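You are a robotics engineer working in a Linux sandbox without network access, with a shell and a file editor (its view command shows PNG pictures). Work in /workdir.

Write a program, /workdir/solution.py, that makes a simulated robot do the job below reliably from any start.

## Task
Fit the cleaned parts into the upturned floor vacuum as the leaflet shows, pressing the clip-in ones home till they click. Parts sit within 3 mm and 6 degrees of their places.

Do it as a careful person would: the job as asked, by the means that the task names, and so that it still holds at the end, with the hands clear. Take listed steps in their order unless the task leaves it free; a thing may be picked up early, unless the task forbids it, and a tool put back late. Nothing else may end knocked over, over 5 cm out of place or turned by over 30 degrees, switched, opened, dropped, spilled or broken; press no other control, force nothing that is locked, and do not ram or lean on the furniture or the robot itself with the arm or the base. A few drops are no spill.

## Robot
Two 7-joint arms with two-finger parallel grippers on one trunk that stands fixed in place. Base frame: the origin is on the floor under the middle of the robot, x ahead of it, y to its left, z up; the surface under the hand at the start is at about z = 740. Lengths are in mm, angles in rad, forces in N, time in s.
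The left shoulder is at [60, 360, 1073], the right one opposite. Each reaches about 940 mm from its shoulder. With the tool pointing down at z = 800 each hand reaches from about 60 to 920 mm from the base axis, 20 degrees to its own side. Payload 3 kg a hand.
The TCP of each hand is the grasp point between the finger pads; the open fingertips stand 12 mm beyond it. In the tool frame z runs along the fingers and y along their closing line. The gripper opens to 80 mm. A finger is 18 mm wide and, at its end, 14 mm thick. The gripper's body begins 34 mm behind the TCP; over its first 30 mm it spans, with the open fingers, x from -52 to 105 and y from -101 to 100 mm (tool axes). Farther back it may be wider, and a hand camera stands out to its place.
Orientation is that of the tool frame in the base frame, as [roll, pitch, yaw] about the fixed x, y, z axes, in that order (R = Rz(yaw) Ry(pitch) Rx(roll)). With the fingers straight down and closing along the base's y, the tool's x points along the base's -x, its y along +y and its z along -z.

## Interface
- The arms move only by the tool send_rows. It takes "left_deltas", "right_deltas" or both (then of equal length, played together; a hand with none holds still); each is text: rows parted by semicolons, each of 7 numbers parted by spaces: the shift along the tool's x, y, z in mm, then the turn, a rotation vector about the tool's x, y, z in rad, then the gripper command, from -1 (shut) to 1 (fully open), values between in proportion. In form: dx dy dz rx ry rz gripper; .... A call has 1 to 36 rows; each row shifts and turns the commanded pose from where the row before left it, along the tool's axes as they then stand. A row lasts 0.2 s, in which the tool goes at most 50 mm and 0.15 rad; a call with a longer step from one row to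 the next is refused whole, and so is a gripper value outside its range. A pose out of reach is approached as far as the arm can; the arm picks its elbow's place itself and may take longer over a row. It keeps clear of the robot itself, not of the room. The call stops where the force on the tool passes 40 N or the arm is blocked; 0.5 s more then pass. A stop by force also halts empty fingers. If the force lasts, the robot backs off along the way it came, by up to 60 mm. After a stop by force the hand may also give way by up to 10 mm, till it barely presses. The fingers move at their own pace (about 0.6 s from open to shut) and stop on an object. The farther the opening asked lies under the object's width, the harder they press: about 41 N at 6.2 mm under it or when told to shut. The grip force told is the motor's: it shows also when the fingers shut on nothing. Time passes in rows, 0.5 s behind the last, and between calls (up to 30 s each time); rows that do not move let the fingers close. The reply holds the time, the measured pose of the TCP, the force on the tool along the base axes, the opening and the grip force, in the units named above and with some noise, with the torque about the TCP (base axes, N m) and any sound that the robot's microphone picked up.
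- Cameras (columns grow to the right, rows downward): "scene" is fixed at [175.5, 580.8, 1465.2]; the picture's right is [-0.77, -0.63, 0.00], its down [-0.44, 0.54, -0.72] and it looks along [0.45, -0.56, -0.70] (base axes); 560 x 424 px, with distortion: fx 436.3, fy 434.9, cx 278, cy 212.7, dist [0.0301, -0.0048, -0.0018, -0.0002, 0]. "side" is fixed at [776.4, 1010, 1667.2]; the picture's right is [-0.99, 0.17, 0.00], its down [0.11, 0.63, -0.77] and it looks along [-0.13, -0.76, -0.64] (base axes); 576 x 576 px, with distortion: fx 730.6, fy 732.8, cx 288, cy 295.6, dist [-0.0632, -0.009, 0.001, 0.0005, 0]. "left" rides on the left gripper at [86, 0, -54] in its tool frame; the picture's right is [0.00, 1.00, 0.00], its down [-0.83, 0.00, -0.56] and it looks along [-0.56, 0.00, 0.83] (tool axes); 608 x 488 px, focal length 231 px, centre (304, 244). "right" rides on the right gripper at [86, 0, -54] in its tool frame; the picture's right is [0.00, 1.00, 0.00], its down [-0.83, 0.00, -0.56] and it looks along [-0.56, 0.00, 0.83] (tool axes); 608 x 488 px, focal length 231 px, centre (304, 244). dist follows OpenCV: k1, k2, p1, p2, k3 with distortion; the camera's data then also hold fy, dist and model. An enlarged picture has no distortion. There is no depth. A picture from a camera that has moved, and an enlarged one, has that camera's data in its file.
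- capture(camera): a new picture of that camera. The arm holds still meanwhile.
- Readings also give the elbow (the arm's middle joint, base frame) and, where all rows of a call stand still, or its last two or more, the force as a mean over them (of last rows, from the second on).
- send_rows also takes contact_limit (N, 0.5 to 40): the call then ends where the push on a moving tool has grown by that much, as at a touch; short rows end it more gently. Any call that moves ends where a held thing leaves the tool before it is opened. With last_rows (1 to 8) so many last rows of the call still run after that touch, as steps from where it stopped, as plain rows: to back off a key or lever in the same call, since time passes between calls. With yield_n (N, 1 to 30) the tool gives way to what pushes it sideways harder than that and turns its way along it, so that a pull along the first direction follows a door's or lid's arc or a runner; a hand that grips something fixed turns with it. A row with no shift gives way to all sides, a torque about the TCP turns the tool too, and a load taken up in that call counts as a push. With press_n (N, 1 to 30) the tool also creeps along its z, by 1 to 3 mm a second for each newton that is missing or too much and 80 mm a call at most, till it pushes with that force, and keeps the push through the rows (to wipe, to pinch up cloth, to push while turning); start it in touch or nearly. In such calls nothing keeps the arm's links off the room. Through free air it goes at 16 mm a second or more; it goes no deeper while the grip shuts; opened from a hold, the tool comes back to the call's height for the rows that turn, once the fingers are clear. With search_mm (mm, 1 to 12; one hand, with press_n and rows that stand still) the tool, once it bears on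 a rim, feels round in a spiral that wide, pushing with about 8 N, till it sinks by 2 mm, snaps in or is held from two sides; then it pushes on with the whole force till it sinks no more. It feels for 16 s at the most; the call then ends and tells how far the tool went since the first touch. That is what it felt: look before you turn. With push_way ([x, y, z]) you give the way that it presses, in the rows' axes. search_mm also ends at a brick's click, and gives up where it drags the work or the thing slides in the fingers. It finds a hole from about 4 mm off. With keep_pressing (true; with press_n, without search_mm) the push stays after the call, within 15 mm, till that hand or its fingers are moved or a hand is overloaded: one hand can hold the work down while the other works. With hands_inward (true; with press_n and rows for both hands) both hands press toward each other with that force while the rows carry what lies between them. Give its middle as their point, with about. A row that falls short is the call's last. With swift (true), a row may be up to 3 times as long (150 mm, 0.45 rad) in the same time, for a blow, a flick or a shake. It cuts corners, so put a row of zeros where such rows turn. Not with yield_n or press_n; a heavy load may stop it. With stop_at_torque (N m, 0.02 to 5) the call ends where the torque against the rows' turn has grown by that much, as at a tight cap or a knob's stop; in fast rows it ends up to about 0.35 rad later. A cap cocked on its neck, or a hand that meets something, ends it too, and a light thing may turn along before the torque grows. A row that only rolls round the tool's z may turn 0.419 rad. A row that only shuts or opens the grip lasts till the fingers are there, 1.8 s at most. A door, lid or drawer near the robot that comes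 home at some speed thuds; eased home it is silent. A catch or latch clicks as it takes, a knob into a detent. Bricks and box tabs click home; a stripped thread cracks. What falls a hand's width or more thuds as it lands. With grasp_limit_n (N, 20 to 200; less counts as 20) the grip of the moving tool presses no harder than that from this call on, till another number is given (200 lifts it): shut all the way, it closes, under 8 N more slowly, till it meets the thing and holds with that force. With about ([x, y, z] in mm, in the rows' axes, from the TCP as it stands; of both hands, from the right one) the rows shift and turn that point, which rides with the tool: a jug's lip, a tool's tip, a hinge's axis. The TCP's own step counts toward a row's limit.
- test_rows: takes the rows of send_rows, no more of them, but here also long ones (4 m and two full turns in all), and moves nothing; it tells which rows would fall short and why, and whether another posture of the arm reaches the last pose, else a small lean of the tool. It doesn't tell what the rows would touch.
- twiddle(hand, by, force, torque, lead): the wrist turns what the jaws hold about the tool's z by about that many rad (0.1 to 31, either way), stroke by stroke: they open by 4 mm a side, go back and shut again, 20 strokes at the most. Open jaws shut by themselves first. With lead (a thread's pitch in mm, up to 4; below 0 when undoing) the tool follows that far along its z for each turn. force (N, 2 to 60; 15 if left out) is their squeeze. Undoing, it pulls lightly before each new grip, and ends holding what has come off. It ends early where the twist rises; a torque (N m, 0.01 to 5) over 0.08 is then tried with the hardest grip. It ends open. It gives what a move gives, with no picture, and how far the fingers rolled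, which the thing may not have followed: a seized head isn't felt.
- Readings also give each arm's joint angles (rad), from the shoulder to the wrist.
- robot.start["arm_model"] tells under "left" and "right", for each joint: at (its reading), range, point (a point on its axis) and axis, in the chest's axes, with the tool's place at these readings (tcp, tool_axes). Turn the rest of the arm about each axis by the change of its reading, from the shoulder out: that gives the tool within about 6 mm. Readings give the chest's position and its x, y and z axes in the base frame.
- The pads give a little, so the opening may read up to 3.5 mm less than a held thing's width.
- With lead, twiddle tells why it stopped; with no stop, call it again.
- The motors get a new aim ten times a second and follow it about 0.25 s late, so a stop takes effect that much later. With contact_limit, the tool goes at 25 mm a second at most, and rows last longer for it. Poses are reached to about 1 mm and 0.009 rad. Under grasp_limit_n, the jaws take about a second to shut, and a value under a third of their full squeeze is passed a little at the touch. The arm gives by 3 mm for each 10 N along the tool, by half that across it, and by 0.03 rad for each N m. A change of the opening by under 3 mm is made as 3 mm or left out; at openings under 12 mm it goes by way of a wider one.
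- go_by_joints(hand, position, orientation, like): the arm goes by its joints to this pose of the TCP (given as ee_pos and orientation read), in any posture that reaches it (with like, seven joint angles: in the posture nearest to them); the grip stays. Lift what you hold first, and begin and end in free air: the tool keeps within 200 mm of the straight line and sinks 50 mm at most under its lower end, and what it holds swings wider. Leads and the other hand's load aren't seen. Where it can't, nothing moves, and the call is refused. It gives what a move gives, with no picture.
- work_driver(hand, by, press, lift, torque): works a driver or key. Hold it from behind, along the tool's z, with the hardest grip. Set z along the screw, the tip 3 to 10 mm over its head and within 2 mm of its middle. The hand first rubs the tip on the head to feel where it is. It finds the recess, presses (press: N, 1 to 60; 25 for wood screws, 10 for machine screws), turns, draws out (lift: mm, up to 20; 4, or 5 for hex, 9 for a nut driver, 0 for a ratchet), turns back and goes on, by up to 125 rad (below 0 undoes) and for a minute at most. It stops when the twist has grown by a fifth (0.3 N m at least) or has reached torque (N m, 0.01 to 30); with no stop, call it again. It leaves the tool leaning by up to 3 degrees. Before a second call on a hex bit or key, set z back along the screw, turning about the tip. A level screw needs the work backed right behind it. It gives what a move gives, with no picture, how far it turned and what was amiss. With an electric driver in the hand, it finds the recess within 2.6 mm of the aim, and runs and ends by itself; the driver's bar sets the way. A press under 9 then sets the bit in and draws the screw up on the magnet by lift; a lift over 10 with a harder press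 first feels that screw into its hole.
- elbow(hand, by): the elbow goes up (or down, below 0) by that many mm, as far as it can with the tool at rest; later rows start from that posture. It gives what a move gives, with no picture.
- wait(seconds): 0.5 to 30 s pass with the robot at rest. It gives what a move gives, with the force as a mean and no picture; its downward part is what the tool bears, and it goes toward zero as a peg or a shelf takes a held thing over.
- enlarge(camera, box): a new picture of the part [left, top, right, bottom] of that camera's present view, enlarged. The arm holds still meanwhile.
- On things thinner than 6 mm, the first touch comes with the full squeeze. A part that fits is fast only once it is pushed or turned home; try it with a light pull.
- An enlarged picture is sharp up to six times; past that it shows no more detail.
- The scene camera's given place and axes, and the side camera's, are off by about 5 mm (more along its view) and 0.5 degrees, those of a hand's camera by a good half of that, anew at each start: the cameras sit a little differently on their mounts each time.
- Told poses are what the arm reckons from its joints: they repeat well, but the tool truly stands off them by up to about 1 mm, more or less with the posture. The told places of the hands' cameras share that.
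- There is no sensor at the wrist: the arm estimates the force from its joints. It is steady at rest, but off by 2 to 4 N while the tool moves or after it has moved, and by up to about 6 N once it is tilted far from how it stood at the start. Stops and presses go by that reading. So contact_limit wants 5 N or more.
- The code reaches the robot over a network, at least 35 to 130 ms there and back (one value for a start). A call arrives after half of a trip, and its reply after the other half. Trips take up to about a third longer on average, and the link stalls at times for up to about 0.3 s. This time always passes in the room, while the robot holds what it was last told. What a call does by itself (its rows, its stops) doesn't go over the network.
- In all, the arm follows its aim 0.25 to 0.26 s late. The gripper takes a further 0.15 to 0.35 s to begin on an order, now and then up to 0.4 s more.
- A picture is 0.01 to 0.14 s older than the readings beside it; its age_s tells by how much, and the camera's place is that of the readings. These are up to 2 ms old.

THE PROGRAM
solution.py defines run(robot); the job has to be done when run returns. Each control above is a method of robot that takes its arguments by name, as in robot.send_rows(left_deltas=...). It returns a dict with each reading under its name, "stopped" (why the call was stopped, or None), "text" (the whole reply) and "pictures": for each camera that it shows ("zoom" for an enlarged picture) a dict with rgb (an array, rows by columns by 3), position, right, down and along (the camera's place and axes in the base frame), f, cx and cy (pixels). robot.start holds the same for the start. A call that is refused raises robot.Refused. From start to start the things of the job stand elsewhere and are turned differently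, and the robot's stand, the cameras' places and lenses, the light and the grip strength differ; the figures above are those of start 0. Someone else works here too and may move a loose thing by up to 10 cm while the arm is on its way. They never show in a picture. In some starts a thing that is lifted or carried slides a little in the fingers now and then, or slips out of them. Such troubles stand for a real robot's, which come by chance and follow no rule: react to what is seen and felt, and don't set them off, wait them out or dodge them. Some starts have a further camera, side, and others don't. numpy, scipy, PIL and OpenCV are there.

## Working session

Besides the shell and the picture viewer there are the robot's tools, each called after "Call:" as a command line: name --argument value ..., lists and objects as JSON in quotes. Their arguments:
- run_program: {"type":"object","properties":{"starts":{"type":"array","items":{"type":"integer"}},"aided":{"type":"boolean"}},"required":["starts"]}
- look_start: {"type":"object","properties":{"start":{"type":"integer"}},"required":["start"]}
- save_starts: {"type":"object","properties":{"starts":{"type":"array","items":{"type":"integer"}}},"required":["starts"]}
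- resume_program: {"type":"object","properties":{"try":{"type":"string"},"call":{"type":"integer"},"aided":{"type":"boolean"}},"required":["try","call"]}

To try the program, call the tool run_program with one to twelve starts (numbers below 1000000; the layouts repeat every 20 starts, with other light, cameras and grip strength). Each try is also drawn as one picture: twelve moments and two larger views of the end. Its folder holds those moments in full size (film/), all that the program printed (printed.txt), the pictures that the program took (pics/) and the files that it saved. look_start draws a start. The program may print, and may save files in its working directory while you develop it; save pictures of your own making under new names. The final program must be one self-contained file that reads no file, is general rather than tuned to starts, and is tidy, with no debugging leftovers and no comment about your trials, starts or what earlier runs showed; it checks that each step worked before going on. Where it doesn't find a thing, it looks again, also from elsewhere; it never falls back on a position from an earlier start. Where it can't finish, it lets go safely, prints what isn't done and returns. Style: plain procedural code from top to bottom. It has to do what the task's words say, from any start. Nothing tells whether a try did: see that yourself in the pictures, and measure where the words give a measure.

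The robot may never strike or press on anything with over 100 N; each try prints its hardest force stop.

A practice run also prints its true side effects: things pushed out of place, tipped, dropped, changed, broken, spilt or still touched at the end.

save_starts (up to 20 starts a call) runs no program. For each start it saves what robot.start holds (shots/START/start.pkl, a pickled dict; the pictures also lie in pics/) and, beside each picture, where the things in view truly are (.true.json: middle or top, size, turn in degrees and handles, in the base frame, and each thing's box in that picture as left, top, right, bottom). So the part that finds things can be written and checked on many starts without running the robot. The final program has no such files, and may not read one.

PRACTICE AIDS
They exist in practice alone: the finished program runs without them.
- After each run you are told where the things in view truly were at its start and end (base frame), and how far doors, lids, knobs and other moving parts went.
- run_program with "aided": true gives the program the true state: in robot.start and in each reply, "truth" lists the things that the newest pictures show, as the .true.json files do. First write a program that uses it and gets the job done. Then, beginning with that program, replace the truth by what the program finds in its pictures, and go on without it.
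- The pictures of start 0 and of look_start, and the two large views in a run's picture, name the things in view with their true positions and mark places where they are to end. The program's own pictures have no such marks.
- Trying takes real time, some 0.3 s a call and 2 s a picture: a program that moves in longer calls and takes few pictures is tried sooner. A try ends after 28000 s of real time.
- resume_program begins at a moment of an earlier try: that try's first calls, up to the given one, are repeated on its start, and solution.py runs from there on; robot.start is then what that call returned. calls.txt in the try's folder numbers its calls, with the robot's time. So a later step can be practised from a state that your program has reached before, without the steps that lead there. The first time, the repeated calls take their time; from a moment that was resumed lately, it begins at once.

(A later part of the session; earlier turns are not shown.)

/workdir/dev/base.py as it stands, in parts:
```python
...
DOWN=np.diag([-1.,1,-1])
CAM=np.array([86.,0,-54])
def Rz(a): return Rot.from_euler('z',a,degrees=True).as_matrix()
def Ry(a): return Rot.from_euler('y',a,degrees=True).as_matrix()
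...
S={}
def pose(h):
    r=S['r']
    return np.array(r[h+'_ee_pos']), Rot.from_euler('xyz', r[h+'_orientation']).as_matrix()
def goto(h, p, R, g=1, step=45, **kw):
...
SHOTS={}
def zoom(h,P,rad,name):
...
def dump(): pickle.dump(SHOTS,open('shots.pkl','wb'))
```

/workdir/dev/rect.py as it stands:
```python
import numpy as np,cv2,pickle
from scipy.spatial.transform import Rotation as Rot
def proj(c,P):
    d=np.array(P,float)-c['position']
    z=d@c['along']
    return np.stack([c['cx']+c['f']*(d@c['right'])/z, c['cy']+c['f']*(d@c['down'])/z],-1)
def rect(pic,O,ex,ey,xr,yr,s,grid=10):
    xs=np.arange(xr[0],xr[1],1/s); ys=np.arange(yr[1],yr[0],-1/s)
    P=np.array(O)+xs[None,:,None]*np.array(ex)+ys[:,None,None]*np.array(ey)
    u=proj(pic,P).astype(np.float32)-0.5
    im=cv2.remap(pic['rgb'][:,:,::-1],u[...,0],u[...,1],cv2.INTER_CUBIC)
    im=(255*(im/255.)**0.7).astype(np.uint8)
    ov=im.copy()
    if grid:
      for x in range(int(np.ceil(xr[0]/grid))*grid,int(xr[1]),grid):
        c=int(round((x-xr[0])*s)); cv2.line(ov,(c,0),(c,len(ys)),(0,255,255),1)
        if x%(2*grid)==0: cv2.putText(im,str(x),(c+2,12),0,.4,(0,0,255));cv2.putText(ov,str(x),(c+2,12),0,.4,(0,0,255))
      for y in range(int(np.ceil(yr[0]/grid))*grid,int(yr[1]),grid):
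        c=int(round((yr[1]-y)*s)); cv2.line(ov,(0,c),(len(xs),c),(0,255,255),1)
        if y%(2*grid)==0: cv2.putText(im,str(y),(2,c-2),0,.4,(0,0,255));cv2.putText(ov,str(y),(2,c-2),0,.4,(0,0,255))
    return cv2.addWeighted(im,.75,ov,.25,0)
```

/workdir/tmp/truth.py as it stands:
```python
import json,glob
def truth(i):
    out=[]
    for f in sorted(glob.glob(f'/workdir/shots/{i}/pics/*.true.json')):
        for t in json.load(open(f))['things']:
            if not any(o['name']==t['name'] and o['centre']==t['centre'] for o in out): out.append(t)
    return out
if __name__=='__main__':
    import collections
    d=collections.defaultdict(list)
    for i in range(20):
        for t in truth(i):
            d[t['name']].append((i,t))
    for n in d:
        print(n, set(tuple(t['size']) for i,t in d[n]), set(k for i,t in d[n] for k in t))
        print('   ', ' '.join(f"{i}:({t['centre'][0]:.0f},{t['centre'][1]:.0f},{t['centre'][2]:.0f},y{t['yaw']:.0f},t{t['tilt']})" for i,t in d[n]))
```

```bash
cd /workdir
cat > dev/s4.py <<'E'
import json
def shot(h,name,box=None):
    r=S['robot'].enlarge(camera=h,box=box) if box else S['robot'].capture(camera=h)
    pic=dict(r['pictures']['zoom' if box else h]); pic['tool']=pose(h); pic['hand']=h; pic['q']=S['r'][h+'_joint angles']; SHOTS[name]=pic
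def camto(h,c,yaw,pitch):
    R=Rz(yaw)@Ry(pitch)@DOWN
    goto(h,np.array(c)-R@CAM,R)
    e=np.linalg.norm(pose(h)[0]-(np.array(c)-R@CAM))
    if e>3: print('short',h,c,yaw,pitch,e)
def run(robot):
    S['robot']=robot; S['r']=robot.start
    T=robot.start['truth']
    C=np.array([t for t in T if 'chassis' in t['name']][0]['centre']); C[2]=798
    goto('right',[330,-580,1130],DOWN)
    for h,s in (('left',1),('right',-1)):
        for k,(x,pitch) in enumerate(((400,19),(600,5))):
            camto(h,[x,20+s*260,1140],0,pitch)
            shot(h,f'{h}{k}a'); shot(h,f'{h}{k}z',[110,0,498,311])
            camto(h,[x,20+s*350,1140],0,pitch); shot(h,f'{h}{k}b')
            camto(h,[x+70,20+s*305,1140],0,pitch); shot(h,f'{h}{k}c')
        az=np.degrees(np.arctan2(C[1]-s*360,C[0]-60))
        for k,(dy,el,d) in enumerate(((0,12,330),(-55,35,330),(55,35,330),(0,48,300))):
            R=Rz(az+dy)@Ry(34.2-el-8)@DOWN
            v=Rz(az+dy)@np.array([np.sin(np.radians(el)),0,-np.cos(np.radians(el))])
            camto(h,C-v*d,az+dy,34.2-el-8); zoom(h,C,145,f'{h}cal{k}')
        goto(h,[400,s*300,1100],DOWN)
        goto(h,[330,s*580,1130],DOWN)
    dump()
E
sed -i 's/^    cv2.imwrite(name.*$//' dev/base.py
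cat dev/base.py dev/s4.py > solution.py
```

```text
(no output)
```

Call:
run_program --starts '[2,18]' --aided true

```text
start 2: the program ran to its end; ended at 54 s after 49 calls; force stops 0; side effects: none; picture: runs/009_start2/film.png
truly, at the start (base frame, mm): floor vacuum chassis middle [555.0, 117.0, 773.0], turned -89.0 degrees; bristle roller middle [337.0, 111.0, 754.0], turned -101.0 degrees; rubber roller middle [407.0, 364.0, 754.0], turned -97.0 degrees; battery pack middle [459.0, -319.0, 751.0], turned -173.0 degrees; dust cup middle [424.0, -135.0, 762.0], turned -90.0 degrees; pleated filter middle [520.0, -193.0, 757.0], turned 104.0 degrees; brush guard middle [550.0, 362.0, 746.0], turned -108.0 degrees; wheel unit middle [655.0, 387.0, 770.0], turned -10.0 degrees; wheel unit middle [711.0, 476.0, 755.0], turned -122.0 degrees; battery cover middle [608.0, -242.0, 747.0], turned -43.0 degrees; ball caster middle [515.0, -117.0, 752.0], turned 88.0 degrees; corner brush middle [356.0, -27.0, 748.0], turned 96.0 degrees; corner brush middle [792.0, -187.0, 748.0], turned -119.0 degrees; dust cup lid middle [345.0, -186.0, 746.0], turned 95.0 degrees; caster stand middle [499.0, -255.0, 749.0], turned -90.0 degrees; trigger head middle [477.0, -395.0, 772.0], turned 0.0 degrees
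truly, at the end (base frame, mm): floor vacuum chassis middle [555.0, 117.0, 773.0], turned -89.0 degrees; bristle roller middle [337.0, 111.0, 754.0], turned -101.0 degrees; rubber roller middle [407.0, 364.0, 754.0], turned -97.0 degrees; battery pack middle [459.0, -319.0, 751.0], turned -173.0 degrees; dust cup middle [424.0, -135.0, 762.0], turned -90.0 degrees; pleated filter middle [520.0, -193.0, 757.0], turned 104.0 degrees; brush guard middle [550.0, 362.0, 746.0], turned -108.0 degrees; wheel unit middle [655.0, 387.0, 770.0], turned -10.0 degrees; wheel unit middle [711.0, 476.0, 755.0], turned -122.0 degrees; battery cover middle [608.0, -242.0, 747.0], turned -43.0 degrees; ball caster middle [515.0, -117.0, 752.0], turned 88.0 degrees; corner brush middle [356.0, -27.0, 748.0], turned 96.0 degrees; corner brush middle [792.0, -187.0, 748.0], turned -119.0 degrees; dust cup lid middle [345.0, -186.0, 746.0], turned 95.0 degrees; green label bottle middle [494.0, -480.0, 800.0], turned -90.0 degrees; trigger head middle [477.0, -395.0, 772.0], turned 0.0 degrees

start 18: the program ran to its end; ended at 53 s after 49 calls; force stops 0; side effects: none; picture: runs/009_start18/film.png
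truly, at the start (base frame, mm): floor vacuum chassis middle [589.0, 140.0, 773.0], turned -90.0 degrees; bristle roller middle [407.0, 374.0, 754.0], turned -94.0 degrees; rubber roller middle [494.0, 391.0, 754.0], turned -103.0 degrees; battery pack middle [627.0, -274.0, 751.0], turned 131.0 degrees; dust cup middle [408.0, -38.0, 762.0], turned -88.0 degrees; pleated filter middle [528.0, -138.0, 757.0], turned -27.0 degrees; brush guard middle [623.0, 385.0, 746.0], turned -95.0 degrees; wheel unit middle [737.0, 457.0, 755.0], turned 103.0 degrees; wheel unit middle [760.0, 156.0, 755.0], turned -2.0 degrees; battery cover middle [630.0, -167.0, 747.0], turned 5.0 degrees; ball caster middle [479.0, -44.0, 752.0], turned -175.0 degrees; corner brush middle [715.0, -73.0, 748.0], turned -79.0 degrees; corner brush middle [861.0, -170.0, 748.0], turned 138.0 degrees; dust cup lid middle [447.0, -218.0, 746.0], turned 97.0 degrees; trigger head middle [527.0, -345.0, 772.0], turned 0.0 degrees; caster stand middle [549.0, -205.0, 749.0], turned -90.0 degrees
truly, at the end (base frame, mm): floor vacuum chassis middle [589.0, 140.0, 773.0], turned -90.0 degrees; bristle roller middle [407.0, 374.0, 754.0], turned -94.0 degrees; rubber roller middle [494.0, 391.0, 754.0], turned -103.0 degrees; battery pack middle [627.0, -274.0, 751.0], turned 131.0 degrees; dust cup middle [408.0, -38.0, 762.0], turned -88.0 degrees; pleated filter middle [528.0, -138.0, 757.0], turned -27.0 degrees; brush guard middle [623.0, 385.0, 746.0], turned -95.0 degrees; wheel unit middle [737.0, 457.0, 755.0], turned 103.0 degrees; wheel unit middle [760.0, 156.0, 755.0], turned -2.0 degrees; battery cover middle [630.0, -167.0, 747.0], turned 5.0 degrees; ball caster middle [479.0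, -44.0, 752.0], turned -175.0 degrees; corner brush middle [715.0, -73.0, 748.0], turned -79.0 degrees; corner brush middle [861.0, -170.0, 748.0], turned 138.0 degrees; dust cup lid middle [447.0, -218.0, 746.0], turned 97.0 degrees; green label bottle middle [544.0, -430.0, 800.0], turned -90.0 degrees
short right [ 403.59529722  178.10642181 1068.32017462] -11.61432255063778 -8.799999999999997 4.681496960719701
```

```bash
cd /workdir; ls runs
```

```text
002_start3
003_start0
004_start0
005_start0
006_start0
007_start0
008_start1
009_start18
009_start2
```

```bash
cd /workdir; python3 - <<'E'
import pickle,cv2,numpy as np
S=pickle.load(open('runs/009_start18/shots.pkl','rb'))
ks=['right0z','left0z','right1a','right1z','left1z','left1a','rightcal0','rightcal1','rightcal3']
g=[cv2.resize(S[k]['rgb'][:,:,::-1],(547,439),interpolation=cv2.INTER_AREA) for k in ks]
cv2.imwrite('tmp/a.png',np.vstack([np.hstack(g[i:i+3]) for i in (0,3,6)]))
print({k:v for k,v in S['left0z'].items() if k in('f','cx','cy')})
E
```

```text
{'f': 361.9, 'cx': 304.0, 'cy': 382.4}
```

View /workdir/tmp/a.png

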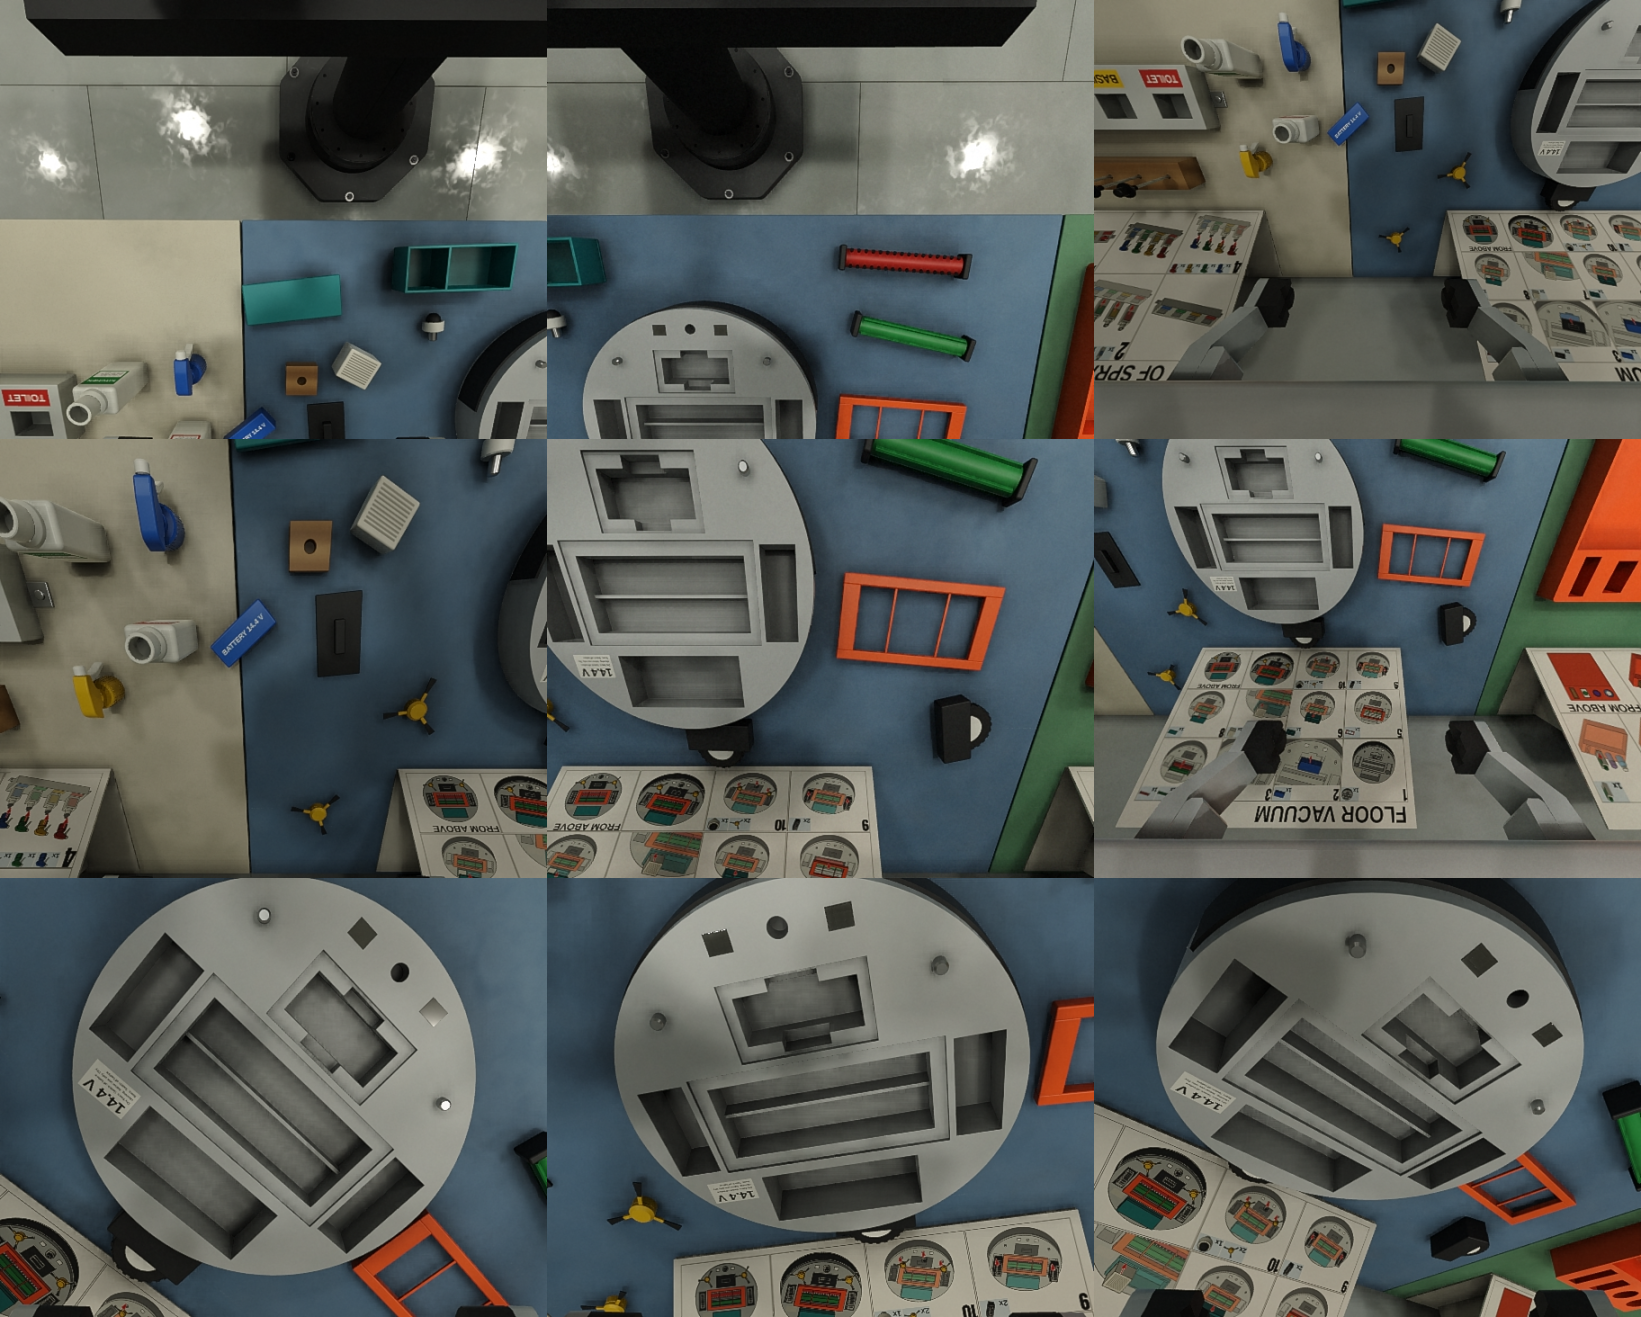

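```bash
cd /workdir; python3 - <<'E'
import sys; sys.path.insert(0,'dev')
from rect import *
S=pickle.load(open('runs/005_start0/shots.pkl','rb'))
def ax(a): a=np.radians(a); return np.array([np.cos(a),np.sin(a),0]),np.array([-np.sin(a),np.cos(a),0])
ex,ey=ax(-66); a=rect(S['brush0'],np.array([770,-225,753])-ex*9,ex,ey,(-35,50),(-42,42),7,5)
ex,ey=ax(68); b=rect(S['cup0'],[553,-234,784],ex,ey,(-65,65),(-30,30),7,5)
ex,ey=ax(-75); c=rect(S['cover0'],[687,-348,753],ex,ey,(-30,30),(-12,12),7,5)
ex,ey=ax(-58); d=rect(S['caster0'],[462,-351,752],ex,ey,(-25,25),(-15,15),12,2)
ex,ey=ax(-24); e=rect(S['wheelA0'],[483.6,206.4,762.5],ex,ey,(25,70),(-35,35),7,5)
im=np.zeros((960,1520,3),np.uint8)
for p,(y,x) in ((a,(0,0)),(b,(0,600)),(c,(425,600)),(d,(595,0)),(e,(440,1100))): im[y:y+p.shape[0],x:x+p.shape[1]]=p
cv2.imwrite('tmp/a.png',im)
E
```

```text
(no output)
```

View /workdir/tmp/a.png

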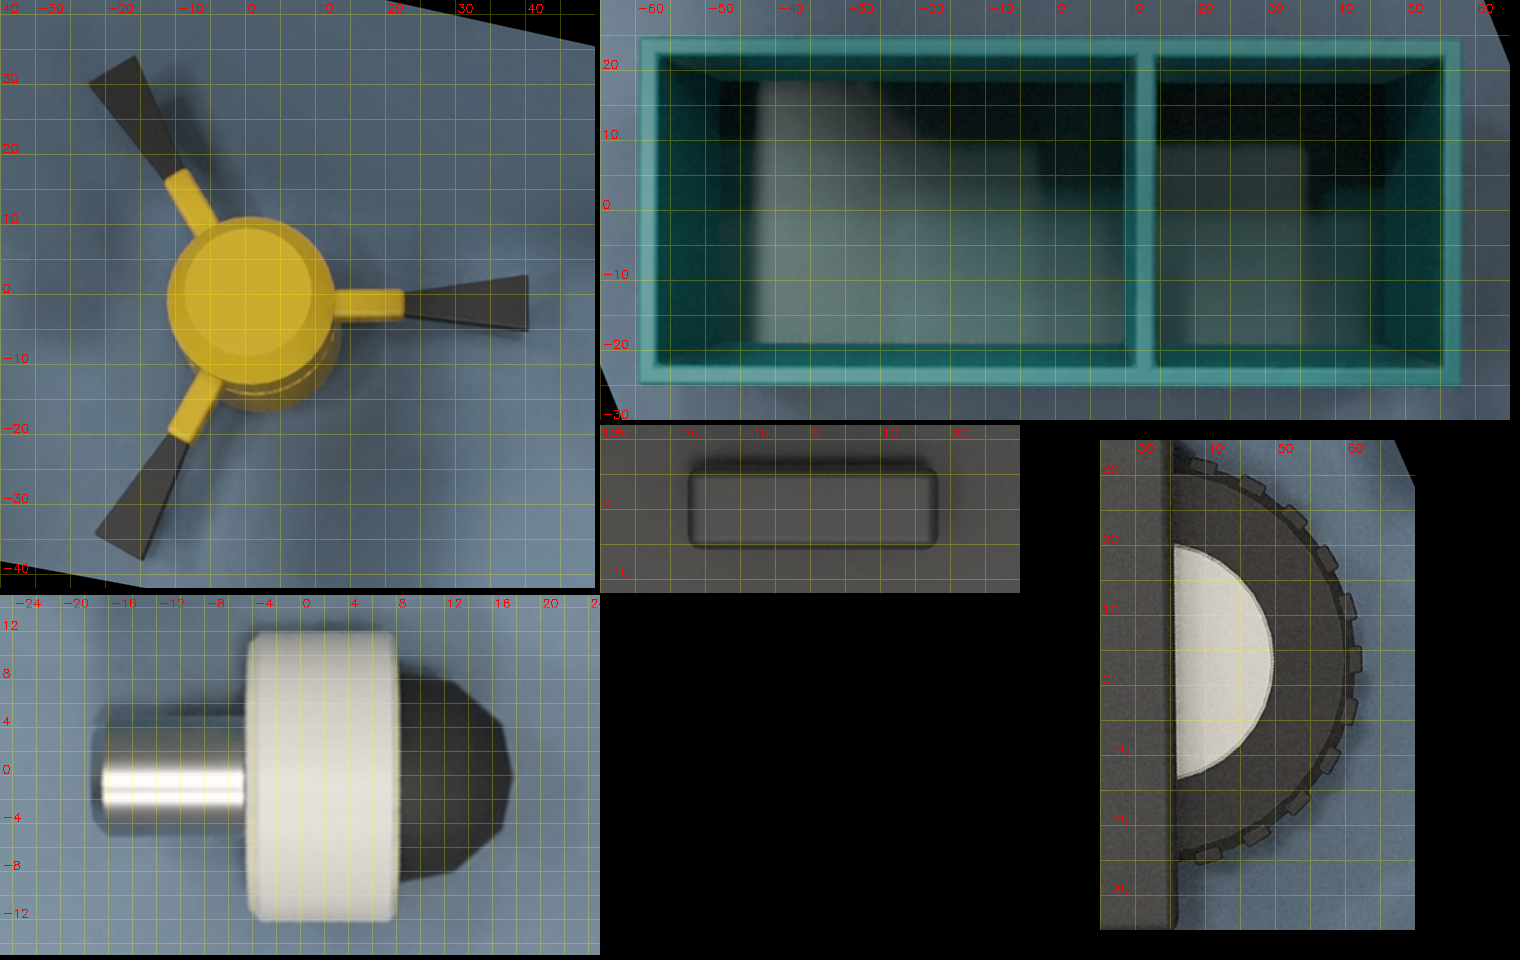

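```bash
cd /workdir
mkdir -p src; cat > src/a_head.py <<'E'
"""Fits the loose parts into the upturned floor vacuum in the order of its leaflet.

Lengths are in mm and angles in degrees. Poses are 4 x 4 matrices. A part's own frame has its
origin under its middle and lies parallel to the chassis' frame once the part is fitted.
"""
import cv2
import numpy as np
from scipy.ndimage import gaussian_filter1d
from scipy.spatial.transform import Rotation


# ---------------------------------------------------------------- poses and shapes

def shift(x=0.0, y=0.0, z=0.0):
    pose = np.eye(4)
    pose[:3, 3] = x, y, z
    return pose


def turn(axis, degrees):
    i, j = {"x": (1, 2), "y": (2, 0), "z": (0, 1)}[axis]
    pose = np.eye(4)
    pose[i, i] = pose[j, j] = np.cos(np.radians(degrees))
    pose[j, i] = np.sin(np.radians(degrees))
    pose[i, j] = -pose[j, i]
    return pose


def nudge(step):
    """The pose for a shift (mm) and a rotation vector (degrees)."""
    pose = shift(*step[:3])
    pose[:3, :3] = Rotation.from_rotvec(np.radians(step[3:])).as_matrix()
    return pose


def apply(pose, points):
    return np.asarray(points, float) @ pose[:3, :3].T + pose[:3, 3]


def inverse(pose):
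    return np.linalg.inv(pose)


def angle_between(a, b):
    return np.degrees(np.arccos(np.clip((np.trace(a[:3, :3].T @ b[:3, :3]) - 1) / 2, -1, 1)))


def block(x, y, length, width, bottom, top, rounding=0.0):
    """The corners of a box with rounded edges."""
    octant = [[1, 0, 0], [0, 1, 0], [0, 0, 1], [.71, .71, 0], [.71, 0, .71], [0, .71, .71], [.58, .58, .58]]
    half = np.array([length, width, top - bottom]) / 2
    corner = half - rounding + rounding * np.array(octant if rounding else octant[:1])
    signs = [(a, b, c) for a in (-1, 1) for b in (-1, 1) for c in (-1, 1)]
    return np.vstack([corner * s for s in signs]) + [x, y, (bottom + top) / 2]


def lathe(*profile, sides=36):
    """The corners of a body of revolution about z, from (radius, z) pairs."""
    around = np.linspace(0, 2 * np.pi, sides, endpoint=False)
    return np.vstack([np.c_[r * np.cos(around), r * np.sin(around), np.full(sides, z)] for r, z in profile])


def axle(radius, length, height):
    return apply(shift(z=height) @ turn("y", 90), lathe((radius, -length / 2), (radius, length / 2)))


def roller_shape(colour):
    return [("black", block(x, 0, 7, 28, 0, 28, 2)) for x in (-69.5, 69.5)] + [(colour, axle(10.5, 132, 14))]


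def brush_shape():
    tuft = np.array([(r, s * w, z) for r, w in ((22, 1.6), (40, 4)) for s in (-1, 1) for z in (10.5, 12)])
    pieces = [("yellow", lathe((12, 0), (12, 13.5), (9, 16)))]
    for arm in (turn("z", a) for a in (0, 120, 240)):
        pieces += [("yellow", apply(arm, block(16.5, 0, 11, 4, 9.5, 12.5))), ("black", apply(arm, tuft))]
    return pieces


SHAPES = {
    "battery": [("blue", block(0, 0, 72, 30, 0, 20.6, 2))],
    "cover": [("black", block(0, 0, 86, 50, 0, 3, 1)), ("black", block(0, 0, 36, 12, 2, 14, 2))],
    "rubber roller": roller_shape("green"),
    "bristle roller": roller_shape("red"),
    "guard": [("orange", block(0, y, 166, 10, 0, 12, 1.5)) for y in (-36, 36)]
    + [("orange", block(x, 0, 18, 66, 4.5, 12, 1.5)) for x in (-74, 74)]
    + [("orange", block(x, 0, 2.2, 66, 9, 11.2, 0.6)) for x in (-28, 28)],
    "cup": [("teal", block(0, 0, 118, 50, 0, 44, 0.8))],
    "filter": [("white", block(0, 0, 39, 42, 0, 35, 2))],
    "lid": [("teal", block(0, 0, 118, 50, 4, 13, 2)), ("teal", block(0, 0, 111, 43, 0, 5))],
    "wheel": [("black", block(0, 0, 30, 76, 0, 34, 2)), ("black", axle(28.6, 15, 32)),
              ("white", axle(17, 17, 32))],
    "brush": brush_shape(),
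    "caster": [("white", lathe((11, 13), (12, 14), (12, 25), (11, 26))), ("steel", lathe((4, 0), (5, 1), (5, 13))),
               ("black", lathe((8.9, 26), (7.8, 30.3), (4.5, 33.7), (0.1, 34.9)))],
}
E
cat > dev/tp.py <<'E'
import sys; sys.path.insert(0,'/workdir/tmp')
from truth import truth
exec(open('/workdir/src/a_head.py').read())
NAMES={'battery pack':'battery','battery cover':'cover','rubber roller':'rubber roller','bristle roller':'bristle roller','brush guard':'guard','dust cup':'cup','pleated filter':'filter','dust cup lid':'lid','wheel unit':'wheel','corner brush':'brush','ball caster':'caster','floor vacuum chassis':'chassis'}
MID={'battery':(0,0,10.3),'cover':(0,0,7),'rubber roller':(0,0,14),'bristle roller':(0,0,14),'guard':(0,0,6),'cup':(0,0,22),'filter':(0,0,17.5),'lid':(0,0,6.5),'wheel':(0,0,30),'brush':(8.5,0,8),'caster':(0,0,17.5),'chassis':(0,0,33-58)}
def tposes(T):
    out=[]
    for t in T:
        if t['name'] in NAMES:
            k=NAMES[t['name']]
            out.append((k,shift(*t['centre'])@turn('z',t['yaw'])@turn('y',t['tilt'])@shift(*(-np.array(MID[k])))))
    return out
E
cat > dev/colstat.py <<'E'
import sys; sys.path.insert(0,'/workdir/dev')
from tp import *
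from rect import proj
import pickle,collections
D=collections.defaultdict(list)
for i in range(20):
    s=pickle.load(open(f'/workdir/shots/{i}/start.pkl','rb'))
    for h in('left','right'):
        p=s['pictures'][h]; im=cv2.GaussianBlur(p['rgb'].astype(np.float32),(0,0),1)
        L=np.log(im+4); lab=np.full(im.shape[:2],-1,int); names=[]
        TP=tposes(truth(i)); C=[T for k,T in TP if k=='chassis'][0]
        def paint(n,V):
            if ((V-p['position'])@p['along']).min()<50: return
            m=np.zeros(im.shape[:2],np.uint8); cv2.fillConvexPoly(m,cv2.convexHull(proj(p,V).astype(np.int32)),1)
            lab[cv2.dilate(m,np.ones((5,5)))>0]=-1; lab[cv2.erode(m,np.ones((5,5)))>0]=len(names); names.append(n)
        cy=C[1,3]; paint('mat',block(C[0,3]-10,cy,300,620,739,740))
        for k,T in sorted(TP,key=lambda kt:-np.linalg.norm(kt[1][:3,3]-p['position'])):
            if k=='chassis': paint('x',apply(T,lathe((140,-58),(140,0)))); paint('deck',apply(T,lathe((130,0),(130,.1)))); continue
            for c,V in SHAPES[k][::-1] if k!='wheel' else SHAPES[k][1::-1]: paint(c+':'+k,apply(T,V))
        lab[310:]=-1
        g=lambda n:L[np.isin(lab,[j for j,m in enumerate(names) if m==n])]
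        mat=np.median(g('mat'),0)
        for n in set(names):
            v=g(n)
            if len(v)>15 and n!='x':
                if n=='deck': v=v[v.mean(1)>np.median(v.mean(1))]
                D[n].append(np.r_[np.median(v,0),mat]); 
                D['px'+n].append(v[::3]-mat)
def f(v): return np.c_[v[:,0]-v[:,1],v[:,2]-v[:,1],v.mean(1)]
np.set_printoptions(precision=2,suppress=True,linewidth=200)
for n in sorted(D):
    if n.startswith('px'): continue
    a=np.array(D[n]); r=f(a[:,:3]); m=f(a[:,:3]-a[:,3:]); px=f(np.vstack(D['px'+n]))
    print(f'{n:22s}',len(a),'raw',r.mean(0),r.std(0),'rel',m.mean(0),m.std(0),'px5',np.percentile(px,5,0),'95',np.percentile(px,95,0))
E
python3 dev/colstat.py
```

```text
black:bristle roller   11 raw [0.16 0.   3.54] [0.2  0.11 0.32] rel [ 0.41 -0.18 -0.99] [0.17 0.07 0.31] px5 [ 0.02 -0.35 -1.9 ] 95 [1.56 0.   0.02]
black:brush            2 raw [-0.09  0.03  3.65] [0.05 0.04 0.19] rel [ 0.17 -0.13 -0.61] [0.05 0.02 0.16] px5 [ 0.01 -0.21 -0.82] 95 [ 0.25 -0.01 -0.11]
black:caster           2 raw [-0.17  0.11  3.79] [0.04 0.06 0.84] rel [ 0.07 -0.05 -0.82] [0.05 0.03 0.62] px5 [ 0.02 -0.17 -1.67] 95 [ 0.18 -0.01 -0.04]
black:cover            35 raw [-0.03 -0.01  3.5 ] [0.03 0.05 0.24] rel [ 0.23 -0.18 -0.95] [0.02 0.01 0.22] px5 [ 0.1  -0.23 -1.37] 95 [ 0.27 -0.07 -0.44]
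black:rubber roller    21 raw [-0.31 -0.16  3.63] [0.18 0.17 0.38] rel [-0.08 -0.33 -0.88] [0.19 0.15 0.35] px5 [-0.86 -0.94 -1.93] 95 [ 0.23 -0.02 -0.07]
black:wheel            33 raw [-0.03 -0.    3.41] [0.06 0.06 0.35] rel [ 0.21 -0.18 -1.09] [0.05 0.03 0.33] px5 [ 0.06 -0.24 -1.84] 95 [ 0.27 -0.03  0.52]
blue:battery           34 raw [-0.76  0.65  4.23] [0.11 0.08 0.21] rel [-0.52  0.47 -0.24] [0.11 0.06 0.18] px5 [-0.74  0.1  -1.16] 95 [0.02 0.59 0.41]
deck                   40 raw [-0.01 -0.03  5.05] [0.03 0.04 0.13] rel [ 0.24 -0.2   0.58] [0.02 0.02 0.11] px5 [ 0.2  -0.23  0.33] 95 [ 0.27 -0.16  0.79]
green:rubber roller    21 raw [-1.   -0.7   4.03] [0.13 0.11 0.27] rel [-0.77 -0.86 -0.47] [0.12 0.1  0.25] px5 [-1.13 -1.05 -1.08] 95 [-0.3  -0.5   0.12]
mat                    40 raw [-0.25  0.18  4.47] [0.04 0.05 0.16] rel [0. 0. 0.] [0. 0. 0.] px5 [-0.05 -0.04 -0.51] 95 [0.05 0.03 0.28]
orange:guard           26 raw [ 0.84 -0.57  4.36] [0.11 0.18 0.23] rel [ 1.08 -0.75 -0.13] [0.1  0.15 0.17] px5 [ 0.72 -1.02 -0.79] 95 [ 1.28 -0.2   0.19]
red:bristle roller     12 raw [ 1.06 -0.08  3.92] [0.24 0.09 0.33] rel [ 1.31 -0.26 -0.58] [0.23 0.07 0.28] px5 [ 0.11 -0.37 -1.22] 95 [ 1.64 -0.    0.01]
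steel:caster           4 raw [-0.07  0.03  4.68] [0.1  0.06 0.43] rel [ 0.18 -0.13  0.16] [0.1  0.08 0.43] px5 [ 0.   -0.2  -0.66] 95 [0.26 0.02 1.04]
teal:cup               26 raw [-0.92  0.04  3.56] [0.33 0.06 0.46] rel [-0.66 -0.14 -0.9 ] [0.33 0.04 0.45] px5 [-1.35 -0.2  -2.09] 95 [-0.03 -0.06  0.13]
teal:lid               37 raw [-1.08  0.01  4.35] [0.24 0.04 0.23] rel [-0.83 -0.17 -0.12] [0.25 0.01 0.24] px5 [-1.12 -0.19 -0.47] 95 [-0.24 -0.13  0.5 ]
white:caster           23 raw [-0.03 -0.03  4.76] [0.05 0.06 0.52] rel [ 0.23 -0.2   0.3 ] [0.04 0.04 0.5 ] px5 [ 0.1  -0.25 -1.26] 95 [ 0.28 -0.08  0.99]
white:filter           18 raw [-0.01 -0.06  5.05] [0.07 0.07 0.43] rel [ 0.24 -0.23  0.6 ] [0.08 0.05 0.42] px5 [ 0.13 -0.27 -0.27] 95 [ 0.29 -0.14  1.03]
yellow:brush           40 raw [ 0.21 -1.43  4.42] [0.04 0.21 0.2 ] rel [ 0.45 -1.6  -0.05] [0.04 0.22 0.16] px5 [ 0.36 -2.06 -0.76] 95 [ 0.51 -0.8   0.25]
```

```bash
cd /workdir; python3 - <<'E'
import pickle,numpy as np
from scipy.spatial.transform import Rotation as Rot
np.set_printoptions(precision=3,suppress=True)
for r in ('009_start2','009_start18'):
  S=pickle.load(open(f'runs/{r}/shots.pkl','rb'))
  for h in('left','right'):
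    a=[]
    for k,p in S.items():
        if p['hand']==h:
            t,R=p['tool']; A=np.stack([p['right'],p['down'],p['along']],1)
            a.append(np.r_[R.T@(p['position']-t),np.degrees(Rot.from_matrix(R.T@A).as_euler('xyz'))])
    a=np.array(a); print(r,h,a.mean(0),a.std(0))
E
cat > src/b_vision.py <<'E'


# ---------------------------------------------------------------- pictures

HUES = {"blue": (138, 20, 0.5), "teal": (179, 16, 0.25), "green": (214, 17, 0.5), "yellow": (279, 22, 0.5),
        "orange": (326, 18, 0.45), "red": (357, 15, 0.45)}
MAT_CHROMA = np.array([-0.24, 0.20])


def ramp(value, low, high):
    return np.clip((value - low) / (high - low), 0, 1)


def log_colour(rgb):
    """Chroma (log red/green, log blue/green) and log brightness."""
    log = np.log(cv2.GaussianBlur(rgb, (0, 0), 0.8) + 4)
    return log[..., [0, 2]] - log[..., 1:2], log.mean(axis=2)


def colour_maps(rgb, cast, level):
    """How surely each pixel has each colour, given the camera's colour cast and the mat's brightness."""
    chroma, light = log_colour(rgb)
    chroma, light = chroma - cast, light - level
    strength = np.linalg.norm(chroma, axis=2)
    hue = np.degrees(np.arctan2(chroma[..., 1], chroma[..., 0]))
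    maps = {name: ramp(strength, least - 0.1, least + 0.1) * ramp(abs((hue - mid + 180) % 360 - 180), span + 5, span - 5)
            for name, (mid, span, least) in HUES.items()}
    plain = ramp(strength, 0.22, 0.12)
    maps["black"] = np.maximum(plain * ramp(light, 0.05, -0.3), ramp(strength, 0.5, 0.3) * ramp(light, -1.2, -1.7))
    maps["white"] = plain * ramp(light, -0.5, 0.1)
    maps["steel"] = plain
    maps["mat"] = ramp(np.linalg.norm(chroma - MAT_CHROMA, axis=2), 0.18, 0.1)
    return {name: image.astype(np.float32) for name, image in maps.items()}


def make_view(picture, hand, tool, gap):
    """A picture with its colours sorted out; the mat in it sets the white balance and the brightness."""
    rgb = picture["rgb"].astype(np.float32)
    chroma, light = log_colour(rgb)
    cast, level = S["balance"].get(hand, (np.zeros(2), 4.45))
    mat = np.linalg.norm(chroma - cast - MAT_CHROMA, axis=2) < 0.12
    if mat.mean() > 0.08:
        if hand not in S["balance"]:
            cast = np.median(chroma[mat], axis=0) - MAT_CHROMA
        level = np.percentile(light[mat], 60)
        S["balance"][hand] = cast, level
    told = shift(*picture["position"])
    told[:3, :3] = Rotation.from_matrix(np.c_[picture["right"], picture["down"], picture["along"]]).as_matrix()
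    return {"rgb": rgb, "colours": colour_maps(rgb, cast, level), "told": told, "hand": hand, "tool": tool, "gap": gap,
            "f": picture["f"], "centre": np.array([picture["cx"], picture["cy"]]) - 0.5}


def camera_of(view):
    return view["told"] @ S["mount"][view["hand"]]


def project(view, points, camera=None):
    seen = apply(inverse(camera_of(view) if camera is None else camera), points)
    return seen[..., :2] / np.maximum(seen[..., 2:], 5) * view["f"] + view["centre"]


def unproject(view, pixel, z):
    camera = camera_of(view)
    ray = camera[:3, :3] @ np.r_[(pixel - view["centre"]) / view["f"], 1]
    return camera[:3, 3] + ray * (z - camera[2, 3]) / min(ray[2], -1e-3)


def pixels_per_mm(view, point):
    return view["f"] / max(apply(inverse(camera_of(view)), point)[2], 20)


def sample(image, pixels, outside=0):
    pixels = pixels.astype(np.float32)
    return cv2.remap(image, pixels[..., 0], pixels[..., 1], cv2.INTER_LINEAR, borderValue=outside)


def fill(image, pixels, value):
    hull = cv2.convexHull(np.round(np.clip(pixels, -5000, 5000) * 8).astype(np.int32))
    cv2.fillConvexPoly(image, hull, value, shift=3)


def open_pixels(view, hiding=()):
    """1 where neither the hand itself nor one of the given convex pieces covers the picture."""
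    mask = np.ones(view["rgb"].shape[:2], np.uint8)
    own = [block(0, 0, 46, 210, -100, -33)]
    for side in (-1, 1):
        own += [block(0, side * (view["gap"] / 2 + 7), 20, 15, -11, 11),
                np.vstack([block(0, side * (view["gap"] / 2 + 9), 21, 14, -11, -10),
                           block(0, side * (view["gap"] / 2 + 17), 24, 21, -38, -25)])]
    for piece in [apply(view["tool"], p) for p in own] + list(hiding):
        fill(mask, project(view, piece), 0)
    return cv2.erode(mask, np.ones((7, 7), np.uint8), borderValue=0)


def pieces_at(kind, pose):
    return [apply(pose, corners) for _, corners in SHAPES[kind]]


# ---------------------------------------------------------------- fitting outlines to edges

def part_outline(view, kind, pose):
    """Points on a part's silhouette (in its own frame), their outward normals in the picture and their colours."""
    shape = SHAPES[kind]
    drawn = [project(view, corners).astype(np.float32) for corners in pieces_at(kind, pose)]
    spacing = max(3.0, 1.2 * pixels_per_mm(view, pose[:3, 3]))
    points, normals, colours = [], [], []
    for index, ((colour, corners), pixels) in enumerate(zip(shape, drawn)):
        a = cv2.convexHull(pixels, returnPoints=False)[:, 0]
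        b = np.roll(a, -1)
        lengths = np.linalg.norm(pixels[b] - pixels[a], axis=1) + 1e-6
        ends = np.cumsum(lengths)
        run = np.arange(spacing / 2, ends[-1], max(spacing, ends[-1] / 400))
        i = np.searchsorted(ends, run)
        rest = ((ends[i] - run) / lengths[i])[:, None]
        way = (pixels[b[i]] - pixels[a[i]]) / lengths[i, None]
        normal = np.c_[way[:, 1], -way[:, 0]]
        normal *= np.sign(np.sum((pixels[a[i]] - pixels.mean(axis=0)) * normal, axis=1))[:, None]
        spot = corners[a[i]] * rest + corners[b[i]] * (1 - rest)
        free = np.ones(view["rgb"].shape[:2], np.uint8)
        for other in drawn[:index] + drawn[index + 1:]:
            fill(free, other, 0)
        at = project(view, apply(pose, spot))
        keep = sample(free, np.stack([at, at + 3 * normal])).min(axis=0) > 0 if len(at) else []
        points += list(spot[keep])
        normals += list(normal[keep])
        colours += [colour] * int(np.sum(keep))
    return np.reshape(points, (-1, 3)), np.reshape(normals, (-1, 2)), np.array(colours)


def chassis_edges():
    """Points on the deck's rim and on its pockets' edges, with the way off the deck at each."""
    around = np.radians(np.arange(0, 360, 2.5))
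    radial = np.c_[np.cos(around), np.sin(around), 0 * around]
    points, ways = [radial * CHASSIS_RADIUS, radial[::9] * 5.6 + [0, -113, 0]], [radial, -radial[::9]]
    for x, y, length, width, z in POCKETS:
        for side in (-1, 1):
            for across, reach, span in (([1, 0, 0], length, width), ([0, 1, 0], width, length)):
                along = np.outer(np.arange(3 - span / 2, span / 2 - 2, 4), [across[1], across[0], 0])
                points.append([x, y, z] + side * reach / 2 * np.array(across) + along)
                ways.append(np.tile(-side * np.array(across), (len(along), 1)))
    points, ways = np.vstack(points), np.vstack(ways)
    notch = (abs(points[:, 0]) < 17) & (abs(abs(points[:, 1] + 64) - 16) < 1)
    return points[~notch], ways[~notch]


def chassis_outline(view, pose):
    points, ways = chassis_edges()
    at = project(view, apply(pose, points))
    along = project(view, apply(pose, points + 0.1 * np.cross(ways, [0, 0, 1]))) - at
    normals = np.c_[along[:, 1], -along[:, 0]] / (np.linalg.norm(along, axis=1)[:, None] + 1e-9)
    normals *= np.sign(np.sum((project(view, apply(pose, points + 0.1 * ways)) - at) * normals, axis=1))[:, None]
    return points, normals, np.full(len(points), "deck")


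def find_edges(view, pixels, normals, colours, reach, band):
    """Along each normal, the offset (px) of the edge where the point's colour ends, and how clear it is."""
    steps = np.arange(-reach - band - 2, reach + band + 2.1, 0.5)
    line = pixels[:, None] + steps[:, None] * normals[:, None]
    sideways = np.c_[-normals[:, 1], normals[:, 0]][:, None]
    profile = sum(sample(view["rgb"], line + k * sideways) for k in (-1.5, 0, 1.5)) / 3
    slope = 2 * gaussian_filter1d(profile, 1.6, axis=1, order=1) / np.sqrt(profile.mean(axis=2, keepdims=True) + 20)
    if colours[0] == "deck":
        steep, fits = -slope.mean(axis=2), 1.0
    else:
        member = np.zeros(line.shape[:2], np.float32)
        for colour in set(colours):
            member[colours == colour] = sample(view["colours"][colour], line[colours == colour])
        member = gaussian_filter1d(member, band, axis=1)
        fits = 0.15 + np.clip(np.roll(member, int(2 * band), axis=1) - np.roll(member, -int(2 * band), axis=1), 0, 1)
        steep = np.linalg.norm(slope, axis=2) / np.sqrt(3)
    peak = (steep >= np.roll(steep, 1, axis=1)) & (steep > np.roll(steep, -1, axis=1)) & (abs(steps) <= reach)
    clear = peak * np.clip(steep, 0, None) / (abs(steep) + 0.6) * fits
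    rows = np.arange(len(pixels))
    best = np.clip(np.argmax(clear * np.exp(-(steps / reach) ** 2), axis=1), 1, len(steps) - 2)
    before, top, after = (steep[rows, best + k] for k in (-1, 0, 1))
    between = np.clip((before - after) / np.minimum(before - 2 * top + after, -1e-6), -1, 1) / 4
    return steps[best] + between, clear[rows, best]


def fit_outline(views, kind, place, slack, reaches, hiding=()):
    """Finds the numbers q for which a thing's outline best lies on the edges in the views.

    place(q, view) gives the thing's pose and the camera's; slack says how far each number may stray from 0.
    Returns q and the share of the visible outline that has found an edge."""
    slack = np.array(slack, float)
    q, support = np.zeros(len(slack)), 0.0
    masks = [open_pixels(view, hiding) for view in views]
    for reach in reaches:
        marks = []
        for view, mask in zip(views, masks):
            pose, camera = place(q, view)
            points, normals, colours = chassis_outline(view, pose) if kind == "chassis" else part_outline(view, kind, pose)
            if len(points) < 12:
                continue
            pixels = project(view, apply(pose, points), camera)
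            seen = sample(mask, pixels[None])[0] > 0
            if seen.sum() < 12:
                continue
            scale = pixels_per_mm(view, apply(pose, points[seen]).mean(axis=0))
            offsets, clear = find_edges(view, pixels[seen], normals[seen], colours[seen],
                                        max(2.0, reach * scale), max(1.5, 0.6 * scale))
            marks.append((view, points[seen], normals[seen], pixels[seen] + offsets[:, None] * normals[seen], scale, clear))
        if not marks:
            return q, 0.0

        def misses(numbers):
            rows = []
            for view, points, normals, edge, scale, _ in marks:
                pose, camera = place(numbers, view)
                rows.append(np.sum((project(view, apply(pose, points), camera) - edge) * normals, axis=1) / scale)
            return np.concatenate(rows)

        clear = np.concatenate([mark[5] for mark in marks])
        grain = np.concatenate([np.full(len(mark[5]), 1 / mark[4]) for mark in marks])
        spread = np.maximum(reach / 4, 0.35 * grain)
        for _ in range(4):
            miss = misses(q)
            jacobian = np.stack([(misses(q + 0.01 * unit) - miss) / 0.01 for unit in np.eye(len(q))], axis=1)
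            weight = clear / (1 + (miss / spread) ** 2) / (spread + 0.3) ** 2 / 4
            normal = jacobian.T @ (weight[:, None] * jacobian) + np.diag(slack ** -2)
            q = q - np.linalg.solve(normal, jacobian.T @ (weight * miss) + q / slack ** 2)
        support = float(np.mean((abs(misses(q)) < 0.5 + 0.6 * grain) & (clear > 0.15)))
    return q, support


def fit_pose(views, kind, pose, slack, reaches, hiding=()):
    """Refines a pose; slack is for shifts along and turns about the base's axes through the thing's middle."""
    middle = pose[:3, 3] if kind == "chassis" else np.vstack(pieces_at(kind, pose)).mean(axis=0)

    def moved(q):
        return shift(*middle) @ nudge(q) @ shift(*-middle) @ pose

    q, support = fit_outline(views, kind, lambda q, view: (moved(q), camera_of(view)), slack, reaches, hiding)
    return moved(q), support
E
```

```text
009_start2 left [ 86.169  -0.057 -54.151 -34.238  -0.007  89.98 ] [0.267 0.364 0.412 0.048 0.064 0.069]
009_start2 right [ 86.688  -0.385 -54.367 -34.263  -0.006  89.967] [0.398 0.437 0.319 0.054 0.035 0.045]
009_start18 left [ 86.458   0.113 -54.167 -34.182   0.002  89.958] [0.211 0.255 0.402 0.061 0.049 0.065]
009_start18 right [ 86.526  -1.071 -54.569 -34.206   0.019  89.984] [0.467 0.344 0.171 0.034 0.036 0.015]
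```

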